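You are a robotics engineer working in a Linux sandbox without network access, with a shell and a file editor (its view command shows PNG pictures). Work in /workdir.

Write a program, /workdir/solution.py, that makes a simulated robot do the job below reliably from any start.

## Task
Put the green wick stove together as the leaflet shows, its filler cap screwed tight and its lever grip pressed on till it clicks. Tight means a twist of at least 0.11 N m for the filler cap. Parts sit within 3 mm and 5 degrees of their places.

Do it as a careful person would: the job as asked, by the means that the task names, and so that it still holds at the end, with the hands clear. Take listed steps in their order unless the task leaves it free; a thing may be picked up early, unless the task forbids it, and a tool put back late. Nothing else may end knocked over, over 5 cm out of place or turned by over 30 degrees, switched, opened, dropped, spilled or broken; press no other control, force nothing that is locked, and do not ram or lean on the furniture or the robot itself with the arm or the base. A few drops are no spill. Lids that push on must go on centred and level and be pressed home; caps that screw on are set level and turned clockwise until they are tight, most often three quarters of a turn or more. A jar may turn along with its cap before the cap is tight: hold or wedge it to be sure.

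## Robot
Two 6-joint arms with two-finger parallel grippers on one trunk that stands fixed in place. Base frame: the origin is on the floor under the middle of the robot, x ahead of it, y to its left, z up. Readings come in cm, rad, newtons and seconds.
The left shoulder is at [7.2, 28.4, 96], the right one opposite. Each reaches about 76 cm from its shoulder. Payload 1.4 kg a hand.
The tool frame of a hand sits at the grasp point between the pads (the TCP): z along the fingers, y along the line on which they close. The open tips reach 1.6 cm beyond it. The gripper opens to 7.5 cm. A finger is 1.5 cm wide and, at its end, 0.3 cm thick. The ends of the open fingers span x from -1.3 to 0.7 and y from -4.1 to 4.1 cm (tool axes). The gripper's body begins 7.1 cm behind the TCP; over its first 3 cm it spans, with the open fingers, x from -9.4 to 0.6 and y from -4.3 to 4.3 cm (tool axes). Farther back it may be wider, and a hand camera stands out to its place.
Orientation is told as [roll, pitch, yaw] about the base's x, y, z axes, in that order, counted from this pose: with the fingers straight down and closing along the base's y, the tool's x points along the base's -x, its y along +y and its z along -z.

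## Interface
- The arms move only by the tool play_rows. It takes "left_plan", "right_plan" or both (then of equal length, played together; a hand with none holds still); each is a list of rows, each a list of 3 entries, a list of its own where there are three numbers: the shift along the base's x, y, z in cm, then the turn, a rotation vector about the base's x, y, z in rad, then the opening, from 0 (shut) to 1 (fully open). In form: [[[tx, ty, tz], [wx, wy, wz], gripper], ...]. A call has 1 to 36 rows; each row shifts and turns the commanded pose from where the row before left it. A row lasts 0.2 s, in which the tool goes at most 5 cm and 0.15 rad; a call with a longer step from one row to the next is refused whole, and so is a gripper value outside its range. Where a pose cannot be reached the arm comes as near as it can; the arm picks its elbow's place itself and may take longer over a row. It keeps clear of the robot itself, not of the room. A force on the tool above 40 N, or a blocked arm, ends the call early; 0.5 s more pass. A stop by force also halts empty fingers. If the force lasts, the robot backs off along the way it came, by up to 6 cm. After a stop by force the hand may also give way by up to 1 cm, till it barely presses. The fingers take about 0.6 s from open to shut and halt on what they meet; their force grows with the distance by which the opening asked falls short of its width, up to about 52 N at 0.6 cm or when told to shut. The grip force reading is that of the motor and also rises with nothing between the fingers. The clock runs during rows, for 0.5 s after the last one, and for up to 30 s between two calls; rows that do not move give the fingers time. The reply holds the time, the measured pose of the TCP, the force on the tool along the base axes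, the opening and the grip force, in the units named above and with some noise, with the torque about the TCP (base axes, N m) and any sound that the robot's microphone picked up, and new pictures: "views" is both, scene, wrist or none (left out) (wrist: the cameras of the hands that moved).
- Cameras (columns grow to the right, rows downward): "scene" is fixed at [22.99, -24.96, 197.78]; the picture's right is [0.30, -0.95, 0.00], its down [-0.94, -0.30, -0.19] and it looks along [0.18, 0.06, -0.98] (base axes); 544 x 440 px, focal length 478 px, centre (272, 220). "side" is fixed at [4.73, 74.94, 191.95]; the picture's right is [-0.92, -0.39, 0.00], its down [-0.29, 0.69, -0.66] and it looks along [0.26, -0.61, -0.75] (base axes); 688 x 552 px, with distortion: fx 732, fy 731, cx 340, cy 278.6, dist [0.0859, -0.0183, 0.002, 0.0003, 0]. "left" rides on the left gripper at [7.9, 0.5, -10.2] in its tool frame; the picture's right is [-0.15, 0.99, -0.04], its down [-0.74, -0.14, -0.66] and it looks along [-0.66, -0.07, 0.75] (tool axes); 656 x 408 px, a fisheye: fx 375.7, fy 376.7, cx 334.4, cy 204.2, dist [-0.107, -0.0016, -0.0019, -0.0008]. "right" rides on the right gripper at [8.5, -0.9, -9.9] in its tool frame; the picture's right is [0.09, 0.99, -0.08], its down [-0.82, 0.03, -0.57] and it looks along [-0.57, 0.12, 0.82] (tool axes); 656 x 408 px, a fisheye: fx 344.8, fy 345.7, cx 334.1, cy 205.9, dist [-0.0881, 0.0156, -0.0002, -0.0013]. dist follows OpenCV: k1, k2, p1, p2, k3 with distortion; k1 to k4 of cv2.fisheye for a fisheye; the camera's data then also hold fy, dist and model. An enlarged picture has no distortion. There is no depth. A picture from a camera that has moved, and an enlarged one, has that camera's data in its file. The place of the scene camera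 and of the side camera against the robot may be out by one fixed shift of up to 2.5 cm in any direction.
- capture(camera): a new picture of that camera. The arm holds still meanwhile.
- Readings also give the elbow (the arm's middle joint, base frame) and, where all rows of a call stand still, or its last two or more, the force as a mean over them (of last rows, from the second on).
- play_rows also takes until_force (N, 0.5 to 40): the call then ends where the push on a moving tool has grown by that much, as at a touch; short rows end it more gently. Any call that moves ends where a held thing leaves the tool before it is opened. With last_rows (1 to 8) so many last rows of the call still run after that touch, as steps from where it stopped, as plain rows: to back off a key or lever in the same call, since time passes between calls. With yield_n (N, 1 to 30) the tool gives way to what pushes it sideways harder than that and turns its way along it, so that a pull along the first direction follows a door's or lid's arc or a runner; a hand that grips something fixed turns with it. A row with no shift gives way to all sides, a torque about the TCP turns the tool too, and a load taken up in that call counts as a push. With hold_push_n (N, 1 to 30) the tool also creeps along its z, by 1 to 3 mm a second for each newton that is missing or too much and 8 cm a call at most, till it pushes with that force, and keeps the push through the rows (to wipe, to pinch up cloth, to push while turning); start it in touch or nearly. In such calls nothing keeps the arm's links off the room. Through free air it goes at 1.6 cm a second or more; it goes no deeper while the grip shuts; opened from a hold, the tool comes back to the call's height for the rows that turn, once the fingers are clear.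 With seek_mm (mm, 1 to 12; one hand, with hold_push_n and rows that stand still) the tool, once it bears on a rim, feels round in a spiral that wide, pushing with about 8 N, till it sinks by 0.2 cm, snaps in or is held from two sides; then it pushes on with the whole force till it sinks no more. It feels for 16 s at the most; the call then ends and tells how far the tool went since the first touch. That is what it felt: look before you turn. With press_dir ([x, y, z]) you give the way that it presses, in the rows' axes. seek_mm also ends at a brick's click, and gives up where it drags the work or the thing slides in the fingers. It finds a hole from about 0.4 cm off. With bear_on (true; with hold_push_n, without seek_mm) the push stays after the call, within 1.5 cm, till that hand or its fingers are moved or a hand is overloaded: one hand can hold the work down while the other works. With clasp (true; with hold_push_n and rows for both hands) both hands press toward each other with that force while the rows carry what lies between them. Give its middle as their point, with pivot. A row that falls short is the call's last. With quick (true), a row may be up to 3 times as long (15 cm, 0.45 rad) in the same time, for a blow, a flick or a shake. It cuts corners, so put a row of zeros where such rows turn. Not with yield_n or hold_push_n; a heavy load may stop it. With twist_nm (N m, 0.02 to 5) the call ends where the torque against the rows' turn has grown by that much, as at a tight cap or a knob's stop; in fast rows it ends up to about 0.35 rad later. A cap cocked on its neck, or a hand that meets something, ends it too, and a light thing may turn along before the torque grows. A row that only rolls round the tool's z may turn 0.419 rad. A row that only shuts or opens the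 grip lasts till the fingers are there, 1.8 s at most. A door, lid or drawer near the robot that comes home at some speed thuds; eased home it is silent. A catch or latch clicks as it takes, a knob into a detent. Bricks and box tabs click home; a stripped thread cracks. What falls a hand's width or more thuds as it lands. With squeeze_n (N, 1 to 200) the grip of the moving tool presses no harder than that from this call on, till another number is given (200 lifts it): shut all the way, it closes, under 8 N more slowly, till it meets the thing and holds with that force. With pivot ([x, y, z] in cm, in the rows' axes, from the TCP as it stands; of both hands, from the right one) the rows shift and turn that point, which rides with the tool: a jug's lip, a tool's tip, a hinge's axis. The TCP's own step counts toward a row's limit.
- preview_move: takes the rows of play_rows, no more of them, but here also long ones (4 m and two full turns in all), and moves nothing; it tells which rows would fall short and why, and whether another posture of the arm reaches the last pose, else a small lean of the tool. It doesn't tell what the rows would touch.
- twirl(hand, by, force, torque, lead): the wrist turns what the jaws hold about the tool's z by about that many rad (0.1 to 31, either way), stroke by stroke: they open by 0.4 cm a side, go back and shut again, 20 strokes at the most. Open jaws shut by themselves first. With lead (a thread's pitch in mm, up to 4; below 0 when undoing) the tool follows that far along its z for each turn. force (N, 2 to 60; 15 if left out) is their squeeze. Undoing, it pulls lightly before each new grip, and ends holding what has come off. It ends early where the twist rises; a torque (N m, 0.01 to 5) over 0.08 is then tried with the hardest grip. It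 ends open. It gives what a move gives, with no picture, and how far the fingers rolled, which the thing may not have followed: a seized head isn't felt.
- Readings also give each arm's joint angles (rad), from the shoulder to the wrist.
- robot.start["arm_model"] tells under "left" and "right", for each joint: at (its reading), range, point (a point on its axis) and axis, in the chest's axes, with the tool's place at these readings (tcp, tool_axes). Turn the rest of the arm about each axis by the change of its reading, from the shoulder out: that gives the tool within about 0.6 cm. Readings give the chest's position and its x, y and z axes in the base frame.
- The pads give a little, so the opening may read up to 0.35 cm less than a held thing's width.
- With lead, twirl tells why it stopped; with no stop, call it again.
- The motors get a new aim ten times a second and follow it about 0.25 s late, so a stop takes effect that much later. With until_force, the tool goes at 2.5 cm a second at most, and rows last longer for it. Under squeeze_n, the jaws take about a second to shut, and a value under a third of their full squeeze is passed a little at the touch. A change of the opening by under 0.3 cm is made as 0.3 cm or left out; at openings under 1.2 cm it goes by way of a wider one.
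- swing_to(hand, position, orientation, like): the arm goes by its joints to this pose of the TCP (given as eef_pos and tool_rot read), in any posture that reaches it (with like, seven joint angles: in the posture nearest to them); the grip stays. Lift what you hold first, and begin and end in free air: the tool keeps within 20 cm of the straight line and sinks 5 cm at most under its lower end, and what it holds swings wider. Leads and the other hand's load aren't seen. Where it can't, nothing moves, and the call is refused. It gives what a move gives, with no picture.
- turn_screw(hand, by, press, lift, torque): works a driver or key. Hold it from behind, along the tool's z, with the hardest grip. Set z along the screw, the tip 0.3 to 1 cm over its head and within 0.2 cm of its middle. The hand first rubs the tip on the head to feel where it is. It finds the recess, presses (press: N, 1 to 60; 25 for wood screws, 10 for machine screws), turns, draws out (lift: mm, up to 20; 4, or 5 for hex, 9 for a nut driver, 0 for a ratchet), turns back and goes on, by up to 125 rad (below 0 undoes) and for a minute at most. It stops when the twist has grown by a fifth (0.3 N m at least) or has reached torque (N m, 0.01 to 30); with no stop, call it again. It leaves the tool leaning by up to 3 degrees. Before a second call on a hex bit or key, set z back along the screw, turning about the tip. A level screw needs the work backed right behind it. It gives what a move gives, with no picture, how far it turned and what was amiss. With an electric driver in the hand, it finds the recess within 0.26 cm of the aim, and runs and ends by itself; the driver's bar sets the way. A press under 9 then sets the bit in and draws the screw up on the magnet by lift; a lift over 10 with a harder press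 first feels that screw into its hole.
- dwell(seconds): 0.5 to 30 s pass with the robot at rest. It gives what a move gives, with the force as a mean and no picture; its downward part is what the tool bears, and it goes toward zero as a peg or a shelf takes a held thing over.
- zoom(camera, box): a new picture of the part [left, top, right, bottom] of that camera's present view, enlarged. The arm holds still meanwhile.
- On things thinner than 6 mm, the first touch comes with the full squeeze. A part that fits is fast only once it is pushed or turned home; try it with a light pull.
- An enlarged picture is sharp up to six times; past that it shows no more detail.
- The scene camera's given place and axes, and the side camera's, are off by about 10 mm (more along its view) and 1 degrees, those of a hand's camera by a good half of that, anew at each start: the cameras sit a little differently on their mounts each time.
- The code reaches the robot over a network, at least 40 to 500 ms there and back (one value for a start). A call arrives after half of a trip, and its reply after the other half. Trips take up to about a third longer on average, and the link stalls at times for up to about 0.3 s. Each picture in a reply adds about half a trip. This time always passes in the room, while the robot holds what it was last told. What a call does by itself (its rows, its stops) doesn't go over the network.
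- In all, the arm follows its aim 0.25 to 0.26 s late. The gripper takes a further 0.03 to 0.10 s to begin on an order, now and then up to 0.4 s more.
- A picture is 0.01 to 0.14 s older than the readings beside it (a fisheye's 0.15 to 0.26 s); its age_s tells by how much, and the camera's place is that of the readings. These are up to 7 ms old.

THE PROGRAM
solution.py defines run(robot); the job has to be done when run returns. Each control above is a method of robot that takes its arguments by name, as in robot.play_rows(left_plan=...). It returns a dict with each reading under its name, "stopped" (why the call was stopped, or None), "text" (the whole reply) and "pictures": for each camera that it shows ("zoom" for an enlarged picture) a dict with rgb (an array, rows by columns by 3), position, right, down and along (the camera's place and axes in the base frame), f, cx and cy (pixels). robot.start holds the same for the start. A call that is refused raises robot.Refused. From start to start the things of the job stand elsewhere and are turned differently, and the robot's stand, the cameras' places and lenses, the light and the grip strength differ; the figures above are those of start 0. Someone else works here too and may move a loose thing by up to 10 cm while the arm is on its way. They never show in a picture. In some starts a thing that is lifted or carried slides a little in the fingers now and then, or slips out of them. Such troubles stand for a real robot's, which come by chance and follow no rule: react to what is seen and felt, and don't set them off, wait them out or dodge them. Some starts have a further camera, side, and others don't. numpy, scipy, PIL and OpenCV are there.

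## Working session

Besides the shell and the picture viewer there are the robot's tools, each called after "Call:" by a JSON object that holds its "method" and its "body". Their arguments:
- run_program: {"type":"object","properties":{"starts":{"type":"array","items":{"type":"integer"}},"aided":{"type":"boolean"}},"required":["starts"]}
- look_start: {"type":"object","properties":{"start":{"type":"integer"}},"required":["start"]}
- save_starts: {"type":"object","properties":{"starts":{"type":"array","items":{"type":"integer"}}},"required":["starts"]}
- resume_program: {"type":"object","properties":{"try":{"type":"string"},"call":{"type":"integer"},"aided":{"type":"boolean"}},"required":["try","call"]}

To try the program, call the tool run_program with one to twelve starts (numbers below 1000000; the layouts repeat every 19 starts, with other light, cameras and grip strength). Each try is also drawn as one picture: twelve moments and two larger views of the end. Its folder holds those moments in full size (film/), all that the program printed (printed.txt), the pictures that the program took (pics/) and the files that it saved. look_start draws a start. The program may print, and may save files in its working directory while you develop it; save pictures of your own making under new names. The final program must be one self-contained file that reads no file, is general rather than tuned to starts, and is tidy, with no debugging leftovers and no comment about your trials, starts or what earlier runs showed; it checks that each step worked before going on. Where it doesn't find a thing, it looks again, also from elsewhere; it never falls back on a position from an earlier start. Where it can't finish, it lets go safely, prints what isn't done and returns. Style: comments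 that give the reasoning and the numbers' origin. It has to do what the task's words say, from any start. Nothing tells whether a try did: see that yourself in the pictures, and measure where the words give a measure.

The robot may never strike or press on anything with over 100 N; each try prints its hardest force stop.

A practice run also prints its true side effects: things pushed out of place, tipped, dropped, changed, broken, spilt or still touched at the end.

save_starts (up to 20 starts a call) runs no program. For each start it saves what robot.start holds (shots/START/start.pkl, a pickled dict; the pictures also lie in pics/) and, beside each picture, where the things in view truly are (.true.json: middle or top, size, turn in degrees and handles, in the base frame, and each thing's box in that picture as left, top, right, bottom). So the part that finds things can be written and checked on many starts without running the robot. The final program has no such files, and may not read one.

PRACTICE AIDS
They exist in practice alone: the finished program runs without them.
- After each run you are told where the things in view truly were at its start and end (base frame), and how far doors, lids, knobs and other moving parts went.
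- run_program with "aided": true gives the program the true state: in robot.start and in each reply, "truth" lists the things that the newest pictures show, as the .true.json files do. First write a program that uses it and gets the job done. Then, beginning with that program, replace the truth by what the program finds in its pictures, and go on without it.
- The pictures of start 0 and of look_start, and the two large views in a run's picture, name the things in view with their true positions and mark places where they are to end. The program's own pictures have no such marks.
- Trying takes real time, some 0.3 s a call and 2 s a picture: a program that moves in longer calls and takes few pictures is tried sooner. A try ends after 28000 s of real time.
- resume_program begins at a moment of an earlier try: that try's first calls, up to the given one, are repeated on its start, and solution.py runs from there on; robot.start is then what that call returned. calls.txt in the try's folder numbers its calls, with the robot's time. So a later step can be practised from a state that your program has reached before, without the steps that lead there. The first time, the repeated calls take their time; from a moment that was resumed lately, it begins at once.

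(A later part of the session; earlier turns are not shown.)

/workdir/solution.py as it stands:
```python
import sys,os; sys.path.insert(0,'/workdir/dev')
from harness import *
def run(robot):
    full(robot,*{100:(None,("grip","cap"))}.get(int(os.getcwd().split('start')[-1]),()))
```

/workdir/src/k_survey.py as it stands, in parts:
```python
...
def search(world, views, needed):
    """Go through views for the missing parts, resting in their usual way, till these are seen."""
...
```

```bash
cd /workdir; cat dev/harness.py tools/dev.py; cat tools/sum.sh tools/ev.sh; ls runs | tail -30
```

```text
"""Dev wrapper: logs calls and sightings of the program in src/ without touching it."""
import sys,time,pickle,os,json,glob,importlib,traceback,re
sys.path[:0]=['/workdir/src','/workdir/tools','/workdir/dev']
import numpy as np, cv2
np.set_printoptions(precision=2,suppress=True,linewidth=220)
S=dict(n=0,f=None,k=0,truth={},t=0,t0=time.time())
def log(*a):
    if S['f'] is None: S['f']=open('log.txt','w',buffering=1)
    print('%d'%S['n'],*a,file=S['f'])
class Spy:
    def __init__(s,robot): s.r=robot; s.start=robot.start; s.Refused=robot.Refused
    def __getattr__(s,k):
        if k.startswith('__') or k=='r': raise AttributeError(k)
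        def f(**kw):
            try: r=getattr(s.r,k)(**kw)
            except s.Refused as e: S['n']+=1; log('REFUSED',k,e); raise
            S['n']+=1; S['t']=r.get('time_s',S['t'])
            if r.get('truth'): S['truth']=r['truth']
            extra=[l for l in r['text'].split('\n') if l.strip() and not re.match(r'(time_s|left_|right_|chest |left joints|right joints|stops so far)',l)] if 'time_s' in r else []
            if extra or r.get('stopped'): log('TEXT',k,r.get('stopped'),' | '.join(extra)[:400])
            if 'out of reach' in r['text']: log('  AT',*[(r[a+'_eef_pos'],r[a+'_tool_rot'],r[a+'_joint angles'] if a+'_joint angles' in r else '') for a in('left','right')],[v[:14] for v in kw.values()] if 0 else '')
            return r
        return f
def draw(v,ols):
    im=v.rgb[:,:,::-1].copy()
    for o in ols:
        if not len(o): continue
        px=v.project(o.thing.at(o.own)); ok=o.search(2.)[1]>.33
        for p,k in zip(px,ok): cv2.circle(im,tuple(np.round(p*8).astype(int)),7,(255,255,0) if k else (255,0,255),-1,cv2.LINE_AA,3)
    return im[::-1,::-1] if v.name in('left','right') else im
def patch(M):
    W=M.World; sight,match,settle=W.sight,W.match,M.Arm.settle
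    def match2(s,*a,**k): S['fit']=match(s,*a,**k); return S['fit']
    def sight2(s,view,part,*a,**k):
        S['fit']=None; L0=part.frame.local; g0=part.frame.guess; C=view and s.cameras[view.name].T
        r=sight(s,view,part,*a,**k); f=S['fit']; S['k']+=1
        if f and f.count:
            log(' see#%d'%S['k'],view.name,part.name,r,'sup %.2f n%d sh%.2f'%(f.support,f.count,f.outline.share),'step',f.step[:3],f.step[3:6]/M.DEG,'sw %.3f'%f.step[7],'LOOSE' if part.frame.guess is not g0 else '')
            T=view.T; view.T=C; cv2.imwrite('s%04d.jpg'%S['k'],draw(view,[f.outline]),[1,80]); view.T=T
        else: log(' see',view and view.name,part.name,r)
        return r
    locate=W.locate
    def locate2(s,views,part,slack):
        k=S['k']; T=part.T; r=locate(s,views,part,slack)
        if S['k']-k>len(views): e=M.between(T,part.T); log('  VOTE',part.name,r,e[:3],e[3:]/M.DEG,[round(float(s.margin(v,part)+.6),2) for v in views])
        return r
    W.locate=locate2
    def settle2(s,*a,**k):
        n=S['n']; r=settle(s,*a,**k); log(' settle',s.side,'%.3f'%r,'calls',S['n']-n,'F',s.force,'strain',s.strain[:3]); return r
    W.match,W.sight,M.Arm.settle=match2,sight2,settle2
def save(world,tag):
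    r=world.robot; world.robot=None; pickle.dump((world,r.start,S['n']+S.get('base',0)),open(f'ck_{tag}.pkl','wb')); world.robot=r
    log('CHECKPOINT',tag,'sim',S['t'],'real',round(time.time()-S['t0']))
def restore(robot,path):
    world,start,S['base']=pickle.load(open(path,'rb')); robot.start=start; world.robot=robot
    import f_parts
    for p in world.parts: p.shape=f_parts.SHAPES[p.name]
    world.top=f_parts.ConvexHull(np.concatenate([p.at(p.shape.extent)[:,:2] for p in world.parts])).equations if not hasattr(world,'top') else world.top
    for a in world.arms: a.__dict__.pop('strain',0); a.__dict__.setdefault('droop',np.zeros(6)); a.__dict__.setdefault('command',a.as_read(a.q))
    D=world.__dict__
    for k,v in dict(random=np.random.default_rng(0),missing=[],sounds=[],mishaps=0,pulled=False).items(): D.setdefault(k,v)
    if 'tank' not in D: world.tank=world.named('tank')[0]
    for p in world.parts+world.missing: p.__dict__.setdefault('known',True); p.__dict__.setdefault('refuted',[]); p.__dict__.setdefault('home',None); p.__dict__.setdefault('searches',0)
    for a in world.arms: a.__dict__.setdefault('width',a.gap+.1); a.shoulder=f_parts.Balls(a.linkage.foot[None,:3,3],np.array([5.5])); a.linkage.limits[2,0]=a.linkage.crook+0.2
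    return world
def report(world):
    for p in world.parts: log('  ',p.name,p.middle,'yaw %.0f'%np.degrees(np.arctan2(p.T[1,0],p.T[0,0])))
    b=world.belief; log('scale %.4f level %.2f'%(world.scale,world.level))
    for a in world.arms: log(a.side,'zeros',b.x[a.zeros]*57.3,'sd',np.sqrt(np.diag(b.P)[a.zeros])*57.3,'cam',b.x[a.camera.slot][:3],'sd',np.sqrt(np.diag(b.P)[a.camera.slot][:3]))

def patch2(M):
    """log the job's steps and keep a checkpoint before each move"""
    import k_survey,m_handle,l_plan,j_route
    carry,inspect,get_clear,spot,survey,advance=M.carry,M.inspect,M.get_clear,k_survey.spot,M.survey,M.advance
    def advance2(w,name): save(w,str(S['n']+S.get('base',0))); advance(w,name)
    def carry2(w,m):
        log('=====',m.part.name,m.arm.side,'q %.2f'%m.value,'pinch',m.index[1],'tilt',round(M.TILTS[m.index[2]]/M.DEG),m.part.T[:3,3],m.target.T[:3,3],'SEAT' if m.target.is_seat else 'stop','cpu',round(time.process_time())); carry(w,m)
    def inspect2(w,p):
        e=M.between(M.respun(p.name,p.seat,p.frame.local),p.frame.local); log('RESULT',p.name,'%.2f'%M.misfit(p,w.tank.T@p.seat),e[:3],e[3:]/M.DEG); inspect(w,p)
    def get_clear2(w):
        if sys.exc_info()[0]: log('TROUBLE',sys.exc_info()[1],'@',' '.join('%s:%d'%(f.name,f.lineno) for f in traceback.extract_tb(sys.exc_info()[2])[3:]),'gaps',[a.gap for a in w.arms]); save(w,'t%d'%(S['n']+S.get('base',0)))
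        get_clear(w)
    ex=k_survey.examine
    def ex2(w,p,b,T): r=ex(w,p,b,T); log('EXAMINE',p.name,r,T[:3,3]); return r
    k_survey.examine=ex2
    def spot2(w,v,p,*a): r=spot(w,v,p,*a); log('SPOT',v.name,p.name,'%.2f'%r[0],r[1][:3,3],'up %.1f'%r[1][2,2]); return r
    def survey2(w): survey(w); report(w); log('rods',sorted(round(float(p.like_post),2) for p in w.named('wick','post'))); save(w,'survey')
    M.carry,M.inspect,M.get_clear,k_survey.spot,M.survey,M.advance=carry2,inspect2,get_clear2,spot2,survey2,advance2
    D=M.Delivery; check,sink,bear,hold=D.check,D.sink,M.Arm.bear,m_handle.take_hold
    def check2(s): r=check(s); log('  check %.2f h %.2f gap %.2f'%(r,s.height,s.arm.gap)); return r
    def sink2(s,*a): r=sink(s,*a); log('  sink',r if r else 'BLOCKED','h %.2f'%s.height,s.arm.force); return r
    def bear2(s,T,F,p,**k): bear(s,T,F,p,**k); log('  bear %.0f z %.2f'%(F[2],s.T[2,3]),s.force,'Mz',s.moment[2])
    def hold2(a,p,*k): hold(a,p,*k); log('  hold',p.name,a.gap)
    D.check,D.sink,M.Arm.bear,m_handle.take_hold=check2,sink2,bear2,hold2
def full(robot,ck=None,steps=None,before=None):
    import n_job as M
    patch(M); patch2(M); robot=Spy(robot)
    if steps: M.STEPS=steps
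    if ck:
        w=restore(robot,'/workdir/runs/'+ck); M.World=lambda r: w; M.survey=before or (lambda w: None)
    try: M.run(robot)
    except Exception: log('CRASH',traceback.format_exc()); print('CRASH')
    log('END sim',S['t'],'real',round(time.time()-S['t0']),'cpu',round(time.process_time()))
def old_view(w,run,call):
    """the zoom picture of that call as a View, with its arm put where it was"""
    from PIL import Image; import n_job as M
    z=[int(l.split()[0]) for l in open(run+'/calls.txt') if l.split()[-1]=='zoom']
    fs=sorted(glob.glob(run+'/pics/*_zoom.png'),key=lambda f:int(os.path.basename(f).split('_')[0])); f=fs[z.index(call)-len(z)]
    d=json.load(open(f[:-3]+'json')); d['rgb']=np.array(Image.open(f).convert('RGB')); C=M.camera_pose(d)
    def cost(n):
        c=w.cameras[n]
        return M.norm(C[:3,3]-(c.T if c.parent is None else c.parent.foot.T)[:3,3])
    name=min(w.cameras,key=cost)
    for l in open(run+'/log.txt'):
        p=l.split()
        if p[0]==str(call) and p[1].startswith('see'): name=p[2]; break
    c=w.cameras[name]
    if c.parent is not None:
        a=c.parent; a.q=a.linkage.inverse(M.inv(a.linkage.foot)@C@M.inv(c.guess)); a.links=a.q+a.linkage.sag(a.q)
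    return M.View(name,d,c.T)
import sys
open('/workdir/solution.py','w').write('''import sys,os; sys.path.insert(0,'/workdir/dev')
from harness import *
def run(robot):
    full(robot,*%s.get(int(os.getcwd().split('start')[-1]),()))
'''%(sys.argv[1] if len(sys.argv)>1 else '{}'))
#!/bin/bash
# usage: tools/sum.sh runs/028_*   : troubles and results
for d in "$@"; do echo "## $d $(grep -E ' END ' $d/log.txt | cut -d' ' -f3-)"; grep -E "TROUBLE|CRASH|TEXT" $d/log.txt | sed 's/carry2:[0-9]* //; s/[a-z_]*2:[0-9]* //g' | uniq -f1 | cut -c1-250; grep RESULT $d/log.txt | sed 's/ sleeve//' | awk '{printf "%s%s ", substr($3,1,2), $4} END {print ""}'; done
#!/bin/bash
# usage: tools/ev.sh run from to [pattern]
awk -v a=$2 -v b=$3 '$1>=a && $1<=b' runs/$1/log.txt | grep -E "${4:-=====|TROUBLE|RESULT|SPOT|EXAM|VOTE|hold|BLOCK|TEXT}" | sed 's/@.*gaps/gaps/; s/  */ /g; s/\[ /[/g; s/ cpu.*//' | cut -c1-150
033_start71
033_start72
033_start73
033_start74
034_start75
034_start76
034_start77
034_start78
034_start81
034_start82
034_start84
034_start85
034_start86
034_start87
034_start88
034_start93
035_start85
036_start100
036_start101
036_start102
036_start103
036_start104
036_start105
036_start94
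036_start95
036_start96
036_start97
036_start98
036_start99
037_start100
```

```bash
cd /workdir; python - <<'E'
import glob,re,collections
D=collections.defaultdict(list)
for f in sorted(glob.glob('runs/03[2-7]*/log.txt')):
    t=None
    for l in open(f):
        m=re.search(r'===== (.*) (left|right) q .* tilt (-?\d+)',l)
        if m: t=int(m.group(3))
        m=re.search(r'  hold (.*) ([\d.]+)$',l)
        if m: D[m.group(1)].append((t,float(m.group(2))))
for k,v in D.items():
    g=[x[1] for x in v]; print(k,len(v),min(g),max(g))
for k in('wide sleeve','shield','stand','ring'): print(k,sorted(D[k],key=lambda x:x[0] or 0))
E
sed -n 1,18p src/e_kin.py; sed -n 157,242p src/b_shape.py
```

```text
post 65 0.97 1.08
ring 23 4.23 4.64
stand 21 0.78 1.05
grip 32 1.84 2.73
cap 175 2.87 3.17
wick 170 0.66 0.81
narrow sleeve 19 5.21 5.67
spreader 22 1.14 1.26
wide sleeve 20 0.27 0.54
shield 20 0.21 0.44
wide sleeve [(30, 0.3), (30, 0.31), (30, 0.27), (38, 0.29), (38, 0.31), (38, 0.3), (38, 0.3), (38, 0.31), (38, 0.31), (38, 0.28), (38, 0.28), (45, 0.34), (45, 0.36), (45, 0.33), (52, 0.38), (52, 0.41), (52, 0.38), (60, 0.54), (60, 0.53), (60, 0.52)]
shield [(30, 0.3), (38, 0.29), (38, 0.27), (38, 0.24), (38, 0.3), (38, 0.27), (38, 0.27), (38, 0.21), (38, 0.29), (38, 0.31), (38, 0.21), (38, 0.28), (45, 0.24), (45, 0.24), (45, 0.3), (45, 0.29), (45, 0.28), (52, 0.3), (60, 0.35), (68, 0.44)]
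stand [(-7, 0.83), (-7, 1.05), (0, 0.88), (0, 1.02), (0, 0.81), (7, 0.94), (7, 0.84), (7, 1.01), (7, 0.99), (7, 0.86), (7, 0.94), (15, 0.84), (38, 0.78), (45, 0.86), (45, 0.81), (45, 0.83), (45, 0.84), (45, 0.99), (45, 0.86), (45, 0.78), (45, 0.79)]
ring [(22, 4.5), (22, 4.28), (22, 4.45), (30, 4.4), (30, 4.29), (30, 4.42), (30, 4.52), (30, 4.35), (30, 4.45), (30, 4.55), (30, 4.23), (38, 4.56), (38, 4.29), (38, 4.47), (38, 4.64), (38, 4.48), (38, 4.45), (38, 4.34), (45, 4.5), (45, 4.44), (45, 4.51), (45, 4.24), (45, 4.25)]
from d_view import *

# ---------------------------------------------------------------------------
# The arm's geometry
# ---------------------------------------------------------------------------

FINGERS_DOWN = np.diag([-1.0, 1.0, -1.0])


def hand_axes(yaw, tilt):
    """Jaws closing level; the fingers are raised by `tilt` from straight down toward `yaw`."""
    return about(2, yaw) @ about(1, -np.asarray(tilt)) @ FINGERS_DOWN


class Linkage:
    """Joints: turntable, shoulder, elbow, wrist pitch, wrist yaw, roll. Both arms are counted
    like the right one (the left one's readings are mirrored), with a straight wrist yaw at 0."""

class Thing:
    """A shape at a pose and a scale."""

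    def __init__(self, name, shape, T, scale=1.0):
        self.name, self.shape, self.T, self.scale = name, shape, T, scale

    def at(self, points):
        return apply(self.T, np.asarray(points, float) * self.scale)

    def own(self, points):
        return apply(inv(self.T), points) / self.scale

    @property
    def middle(self):
        return self.at(self.shape.middle)

    @property
    def radius(self):
        return self.shape.radius * self.scale

    @property
    def bore(self):
        """The radius of the opening in a ring or sleeve."""
        return norm(self.shape.extent[0, :2]) * self.scale

    def placed(self, T):
        return Thing(self.name, self.shape, T, self.scale)

    def nudged(self, step):
        """Shifted by step[:3], turned by step[3:6] and scaled up by step[6]."""
        return Thing(self.name, self.shape, nudge(self.T, step[:6]), self.scale + step[6])

    def cast(self, eye, rays):
        return self.shape.cast(self.own(eye), rays @ self.T[:3, :3] / self.scale)

    def distance(self, points):
        return self.shape.distance(self.own(points)) * self.scale

    def bounds(self):
        corners, bulge = self.at(self.shape.extent), 0.08 * self.radius
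        return corners.min(0) - bulge, corners.max(0) + bulge


class Balls:
    """A rough stand-in for the robot's own links, which hide things and are in the way."""

    def __init__(self, centres, radii):
        self.centres, self.radii = centres, radii

    def cast(self, eye, rays):
        along = unit(rays) @ (self.centres - eye).T
        inside = self.radii ** 2 + along ** 2 - norm(self.centres - eye) ** 2
        entry = along - np.sqrt(np.abs(inside))
        depth = np.where((inside > 0) & (entry > 0), entry, np.inf).min(1) / norm(rays)
        return depth, np.tile(np.array(IRON, float), (len(rays), 1))

    def distance(self, points):
        return np.min(cdist(points, self.centres) - self.radii, 1)

    def bounds(self):
        return self.centres.min(0) - self.radii.max(), self.centres.max(0) + self.radii.max()


def cast(things, eye, rays):
    """The nearest hit among several things; a ray that misses them all sees the table."""
    depth, tint = np.full(len(rays), np.inf), np.tile(np.array(WOOD, float), (len(rays), 1))
    for thing in things:
        hit, colour = thing.cast(eye, rays)
        nearer = hit < depth
        depth[nearer], tint[nearer] = hit[nearer], colour[nearer]
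    return depth, tint


def clearance(things, centres, radii, enough):
    """The free space round each set of balls (the last axis but one), up to `enough`."""
    flat = centres.reshape(-1, 3)
    radii = np.broadcast_to(radii, centres.shape[:-1]).ravel()
    free = np.full(len(flat), float(enough))
    for thing in things:
        low, high = thing.bounds()
        near = np.arange(len(flat))
        for axis in (1, 0, 2):
            beyond = np.maximum(low[axis] - flat[near, axis], flat[near, axis] - high[axis])
            near = near[beyond - radii[near] < enough]
        free[near] = np.minimum(free[near], thing.distance(flat[near]) - radii[near])
    return free.reshape(centres.shape[:-1]).min(-1)
```

```bash
cd /workdir; cat dev/mock.py; cat dev/synth.py; ls runs/036_start104 runs/036_start104/film; cat runs/036_start104/printed.txt runs/036_start95/printed.txt
```

```text
"""Offline smoke test: perfect robot, no pictures. python dev/mock.py runs/X [runs/Y ...]"""
from harness import *
import harness, n_job as M
from n_job import *
class Mock:
    class Refused(Exception): pass
    def bind(s,w): s.w=w; s.T={a.side:a.as_read(a.q) for a in w.arms}; s.gap={a.side:a.gap for a in w.arms}; s.rows=0; s.path=[]; s.n=0; s.low=0
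    def reply(s):
        r=dict(stopped=None,text='heard: snap')
        for k,T in s.T.items(): r.update({k+'_eef_pos':T[:3,3],k+'_tool_rot':Rotation.from_matrix(T[:3,:3]@FINGERS_DOWN.T).as_euler('xyz'),k+'_finger_gap':s.gap[k],k+'_ft_force':[0,0,0],k+'_moment':[0,0,.4*(s.n>45)]})
        return r
    def dwell(s,**k): return s.reply()
    def play_rows(s,**k):
        for a in s.w.arms:
            rows=k.get(a.side+'_plan',[]); assert len(rows)<=36
            for d,r,g in rows:
                assert norm(d)<=5 and norm(r)<=.15 and 0<=g<=1,(d,r,g); s.T[a.side]=nudge(s.T[a.side],np.r_[d,r]); s.rows+=1; s.path.append((a.side,s.T[a.side]))
            if rows:
                s.gap[a.side]=g*7.5
                if g==0:
                    s.gap[a.side]=a.width-.1
        return s.reply()
def setup(path):
    r=Mock(); w=restore(r,path); r.bind(w)
    for a in w.arms: a.command=a.as_read(a.q); a.droop=np.zeros(6)
    return r,w
World.close_up=lambda s,*a,**k:None
World.match=lambda s,*a,**k:None
World.look=lambda s,slacks,*a,**k:[True]*len(slacks)
def bear(s,T,F,p,**k): s.world.robot.n+=1; s.follow(s.joints(shifted(T,-.02*UP)),3.)
Arm.bear=bear
import k_survey
def ret(w):
    for p in list(w.missing): admit(w,p,[])
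k_survey.retrieve=ret
OUT=[]; carry0=M.carry
def carry2(w,m):
    w.robot.part=m.part; OUT.append('%s:%s%s%s/%.2f'%(m.part.name[:3],m.arm.side[0],'' if m.target.is_seat else '>','D'*int(m.target.drop),m.value)); carry0(w,m)
M.carry=carry2
def go(r,w):
    M.World=lambda r:w; M.survey=lambda w:None; OUT.clear(); M.print=lambda *a:OUT.append('!'+a[0]+'!') if 'put together' not in a[0] and '!'+a[0]+'!' not in OUT[-1:] else None; t0=time.time(); M.run(r)
    return '%ds %drows '%(time.time()-t0,r.rows)+' '.join(o for o in OUT if o[0]=='!' or '>' in o or float(o[-4:])<.6)
if __name__=='__main__':
    for d in sys.argv[1:]:
        if os.path.exists(d+'/ck_survey.pkl'): print(d[-2:],go(*setup(d+'/ck_survey.pkl')),flush=True)
"""Offline: planner on synthetic layouts. python synth.py from to"""
from mock import *
seen,data=pickle.load(open('../tmp/layouts.pkl','rb'))
def layout(seed):
    g=np.random.default_rng(seed); r,w=setup(seen[seed%19]+'/ck_survey.pkl')
    order=['tank','leaflet','ring','stand','long rack','short rack','shield','wide sleeve','narrow sleeve','spreader','grip','cap']
    while True:
        placed=[]
        for n in order:
            p=w.named(n)[0]; T0=p.T; m0=p.middle*[1,1,0]
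            for k in range(200):
                x,y,_,_,yaw=data[n][g.integers(19)]; c=np.r_[[x,y]+g.normal(0,4,2),0]; v=np.array(data[n])
                yaw=g.uniform(-180,180) if n in('grip','stand','ring') else yaw+g.normal(0,8 if n!='leaflet' else 0)
                T=upright(c,yaw*DEG-yaw_of(T0))@shifted(T0,-m0); th=p.placed(T); sk=th.at(th.shape.skin(1.))[:,:2]
                if sk[:,0].min()<17.5 or not v[:,0].min()-1<c[0]<v[:,0].max()+1 or min(norm(c[:2]-[7.2,s*28.4]) for s in(1,-1))>v[:,2].max(): continue
                H=ConvexHull(sk).equations
                if all(cdist(sk,o).min()>1.8 and (o@H[:,:2].T+H[:,2]).max(1).min()>0 and (sk@h[:,:2].T+h[:,2]).max(1).min()>0 for o,h in placed): break
            else: break
            p.frame.put(w.table,T,NO_SLACK); placed.append((sk,H))
        else: break
    rods=w.named(*RODS)
    for rod,n in zip(rods,g.permutation([p.name for p in rods])): rod.name=str(n); rod.shape=SHAPES[rod.name]
    w.top=ConvexHull(extent(*w.parts)[:,:2]).equations
    return r,w
if __name__=='__main__':
    for s in ([int(a) for a in sys.argv[1].split(',')] if len(sys.argv)==2 else range(int(sys.argv[1]),int(sys.argv[2]))):
        try: print(s,go(*layout(s)),flush=True)
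        except Exception: print(s,'CRASH',traceback.format_exc(),flush=True)
runs/036_start104:
calls.txt
film
film.png
pics
printed.txt
solution.py

runs/036_start104/film:
00_0s.png
01_125s.png
02_267s.png
03_415s.png
04_811s.png
05_1226s.png
06_1675s.png
07_2292s.png
08_3231s.png
09_3830s.png
10_4520s.png
11_5264s.png
grip: the grip isn't where it was
The grip has clicked at 12 N.
The cap is tight at 0.42 N m.
wide sleeve: the jaws missed the wide sleeve
wide sleeve: the jaws missed the wide sleeve
wide sleeve: the jaws missed the wide sleeve
wide sleeve: the jaws missed the wide sleeve
stand: stopped in row 16 (left hand): the held thing left the tool; the commanded pose is now the measured one
stand: the stand is nowhere to be seen
stand: the stand is nowhere to be seen
stand: the stand is nowhere to be seen
stand: the stand is nowhere to be seen
stand: the stand is nowhere to be seen
stand: the stand is nowhere to be seen
stand: the stand is nowhere to be seen
Stopped: the stand can't be put in. Not done: stand.
The grip has clicked at 24 N.
The cap is tight at 0.40 N m.
ring: stopped in row 8 (right hand): the held thing left the tool; the commanded pose is now the measured one
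The stove is put together, with no part off by over 36% of the limits.
```

```bash
cd /workdir; cp -r src old/src_ctx8; sed -n 50,73p src/b_shape.py; sed -n 134,155p src/b_shape.py; sed -n 117,175p src/d_view.py; cat tools/ed.py; tools/ev.sh 037_start100 0 400 | tail -22; ls runs/037_start100/*.pkl
```

```text
class Shape:
    def __init__(self, *bodies):
        self.bodies = bodies
        self.blocks = [b for b in bodies if "planes" in b]
        self.lines = [line for b in self.blocks for line in b["lines"]]
        bands, tints, rings, extent = [], [], [], [b["corners"] for b in self.blocks]
        for body in (b for b in bodies if "profile" in b):
            profile, at = body["profile"], body["at"]
            normals = unit(np.diff(profile, axis=0)[:, ::-1] * [1, -1])
            for i, normal in enumerate(normals):
                bands.append(np.r_[at, profile[i], profile[i + 1]])
                tint = shade(body["colours"].get(i, body["colour"]), normal[1])
                tints.append(tint * (0.55 if normal[0] < -0.5 else 1))
            for i, corner in enumerate(profile):
                if corner[0] > 0 and i not in body["blind"]:
                    rings.append(np.r_[at, corner, unit(normals[max(i - 1, 0):i + 1].sum(0))])
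                extent.append(circle(corner[0], 8, corner[1]) + [*at, 0])
        self.bands = np.array(bands).reshape(-1, 6)
        self.tints = np.array(tints).reshape(-1, 3)
        self.rings = np.array(rings).reshape(-1, 6)
        self.extent = np.concatenate(extent)
        self.middle = (self.extent.min(0) + self.extent.max(0)) / 2
        self.radius = norm(self.extent - self.middle).max()

    def distance(self, points):
        """How far points are from the surface (below zero only inside a block)."""
        x, y, r0, z0, r1, z1 = self.bands.T
        r = np.hypot(points[:, 0, None] - x, points[:, 1, None] - y) - r0
        z, dr, dz = points[:, 2, None] - z0, r1 - r0, z1 - z0
        u = np.clip((r * dr + z * dz) / (dr * dr + dz * dz), 0, 1)
        nearest = np.sqrt(np.min((r - u * dr) ** 2 + (z - u * dz) ** 2, 1, initial=np.inf))
        for planes in (body["planes"] for body in self.blocks):
            nearest = np.minimum(nearest, np.max(points @ planes[:, :3].T + planes[:, 3], 1))
        return nearest

    def skin(self, gap):
        """Points about `gap` apart on the turned surfaces and along the blocks' edges."""
        def spaced(a, b):
            return np.linspace(a, b, int(norm(np.subtract(b, a)) / gap) + 2)

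        circles = {(x, y, *place) for x, y, r0, z0, r1, z1 in self.bands
                   for place in spaced((r0, z0), (r1, z1))}
        return np.concatenate([circle(r, int(2 * np.pi * r / gap) + 3, z) + [x, y, 0]
                               for x, y, r, z in sorted(circles)]
                              + [spaced(a, b) for a, b, _ in self.lines])

def thinned(items, most):
    return items[np.linspace(0, len(items) - 1, min(len(items), most)).astype(int)]


def rough_steps(view, thing, others, doubt):
    """First guesses for a fit: try poses scattered as the doubt allows, then ever closer round
    the best of them. The wider the doubt, the more guesses there are to ask for."""
    variances, axes = np.linalg.eigh(doubt)
    root, random = axes * np.sqrt(np.maximum(variances, 0)), np.random.default_rng(0)
    pixels = np.sqrt(np.mean(norm(Outline(view, thing, others, most=100).slopes() @ root) ** 2))
    for _ in range(int(np.clip(pixels / 6, pixels > 2, 5))):
        best = np.zeros((12, STEP))
        for size in 1.3 / 2.5 ** np.arange(5):
            outline = Outline(view, thing.nudged(root @ best[0]), others,
                              np.clip(size * pixels / 7, 1.5, 10), most=120)
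            if size * pixels < 2 or len(outline) < 8:
                break
            trials = np.r_[best, np.repeat(best, 100, 0) + random.normal(0, size, (1200, STEP))]
            scores = outline.scores(nudge(thing.T, (trials @ root.T)[:, :6]), 120)
            best = trials[np.argsort(0.001 * norm(trials) ** 2 - scores)[:12]]
        yield root @ best[0]


class Fit:
    """A thing drawn onto the edges of one view, from a first step and within a prior doubt.
    The picture's own cost of a step s is s @ information @ s - 2 * pull @ s."""

    def __init__(self, view, thing, others, doubt, step, reaches):
        self.support = self.count = 0
        # Edges are found to half a pixel; shapes are true to about 0.15 mm.
        variance = 0.5 ** 2 + (0.015 * view.detail(thing.middle)) ** 2
        for turn, reach in enumerate(reaches):
            if turn in (0, len(reaches) - 2):
                outline = Outline(view, thing.nudged(step), others)
                if len(outline) < 10:
                    return
            offsets, strength = outline.search(reach)
            J = outline.slopes()
            offsets = offsets + J[:, :7] @ step[:7]
            for _ in range(4):
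                weight = strength * (strength > 0.25)
                weight = weight / (1 + ((offsets - J @ step) / (0.4 * reach)) ** 2) ** 2
                # Neighbouring points err alike: all of them count as 25 at the most.
                weight *= min(0.5, 25 / (weight.sum() + 1e-9)) / variance
                self.information, self.pull = (J.T * weight) @ J, (J.T * weight) @ offsets
                step = self.best_step(doubt)
            outline.thing = thing.nudged(step)
        self.step, self.thing, self.outline = step, outline.thing, outline
        self.count, self.support = len(outline), np.mean(outline.search(2.0)[1] > 0.33)

    def best_step(self, doubt):
        return doubt @ np.linalg.solve(self.information @ doubt + np.eye(STEP), self.pull)

    def surprise(self, doubt):
        """Twice the negative log likelihood of the picture under a doubt, less a constant."""
        return (np.linalg.slogdet(self.information @ doubt + np.eye(STEP))[1]
                - self.pull @ self.best_step(doubt))


def sub(f,a,b,n=1):
    s=open(f).read(); assert a in s,(f,a); open(f,'w').write(s.replace(a,b) if n==0 else s.replace(a,b,n))
def cut(f,a,b,new):
    """replace from the start of a up to (not including) b; b None = end of file"""
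    s=open(f).read(); i=s.index(a); j=len(s) if b is None else s.index(b,i+1); open(f,'w').write(s[:i]+new+s[j:])
99 TROUBLE the jaws missed the cap gaps [2.08, 7.49]
119 SPOT scene cap 0.85 [43.97 -19.92 74.92] up 0.0
125 VOTE cap True [-0.02 -0.29 0. ] [0. -0. 2.96] [0.6, 0.6, 1.13, 0.6]
125 EXAMINE cap True [43.97 -19.92 74.92]
125 ===== grip left q 1.07 pinch 0 tilt -52 [36.26 14.55 74.1 ] [52.43 24.4 80.16] SEAT
134 VOTE tank True [-0. 0. -0.] [0. 0. -0.01] [0.79, 0.88, 0.94, 0.47]
139 VOTE grip True [0.2 -0.31 -0. ] [0.01 -0.04 5.87] [0.8, 0.86, 0.6, 0.6]
144 hold grip 2.03
151 VOTE tank True [0. 0.01 -0.01] [0.01 0. 0. ] [0.86, 0.82, 0.97, 0.49]
151 VOTE grip True [-0.01 -0.04 -0.04] [1.94 -0.93 -0.13] [0.86, 0.95, 1.0, 0.98]
156 VOTE tank True [0. 0. 0.01] [0.01 0. -0. ] [0.83, 0.81, 0.98, 0.47]
169 TEXT play_rows None heard: snap
178 VOTE tank True [0. 0. 0.01] [0. -0. 0.] [0.87, 0.85, 0.97, 0.44]
178 RESULT grip 0.08 [-0.02 -0.01 0. ] [-0.04 0.4 0. ]
179 TROUBLE no hand can get the cap to a place gaps [3.43, 7.49]
186 TROUBLE no hand can get the cap to a place gaps [3.43, 7.49]
191 TROUBLE no hand can get the cap to a place gaps [3.43, 7.49]
196 TROUBLE no hand can get the cap to a place gaps [3.43, 7.49]
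201 TROUBLE no hand can get the cap to a place gaps [3.43, 7.49]
206 TROUBLE no hand can get the cap to a place gaps [3.43, 7.49]
211 TROUBLE no hand can get the cap to a place gaps [3.43, 7.49]
216 TROUBLE no hand can get the cap to a place gaps [3.43, 7.49]
runs/037_start100/ck_106.pkl
runs/037_start100/ck_178.pkl
runs/037_start100/ck_185.pkl
runs/037_start100/ck_190.pkl
runs/037_start100/ck_195.pkl
runs/037_start100/ck_200.pkl
runs/037_start100/ck_205.pkl
runs/037_start100/ck_210.pkl
runs/037_start100/ck_215.pkl
runs/037_start100/ck_82.pkl
runs/037_start100/ck_survey.pkl
runs/037_start100/ck_t179.pkl
runs/037_start100/ck_t186.pkl
runs/037_start100/ck_t191.pkl
runs/037_start100/ck_t196.pkl
runs/037_start100/ck_t201.pkl
runs/037_start100/ck_t206.pkl
runs/037_start100/ck_t211.pkl
runs/037_start100/ck_t216.pkl
runs/037_start100/ck_t99.pkl
```

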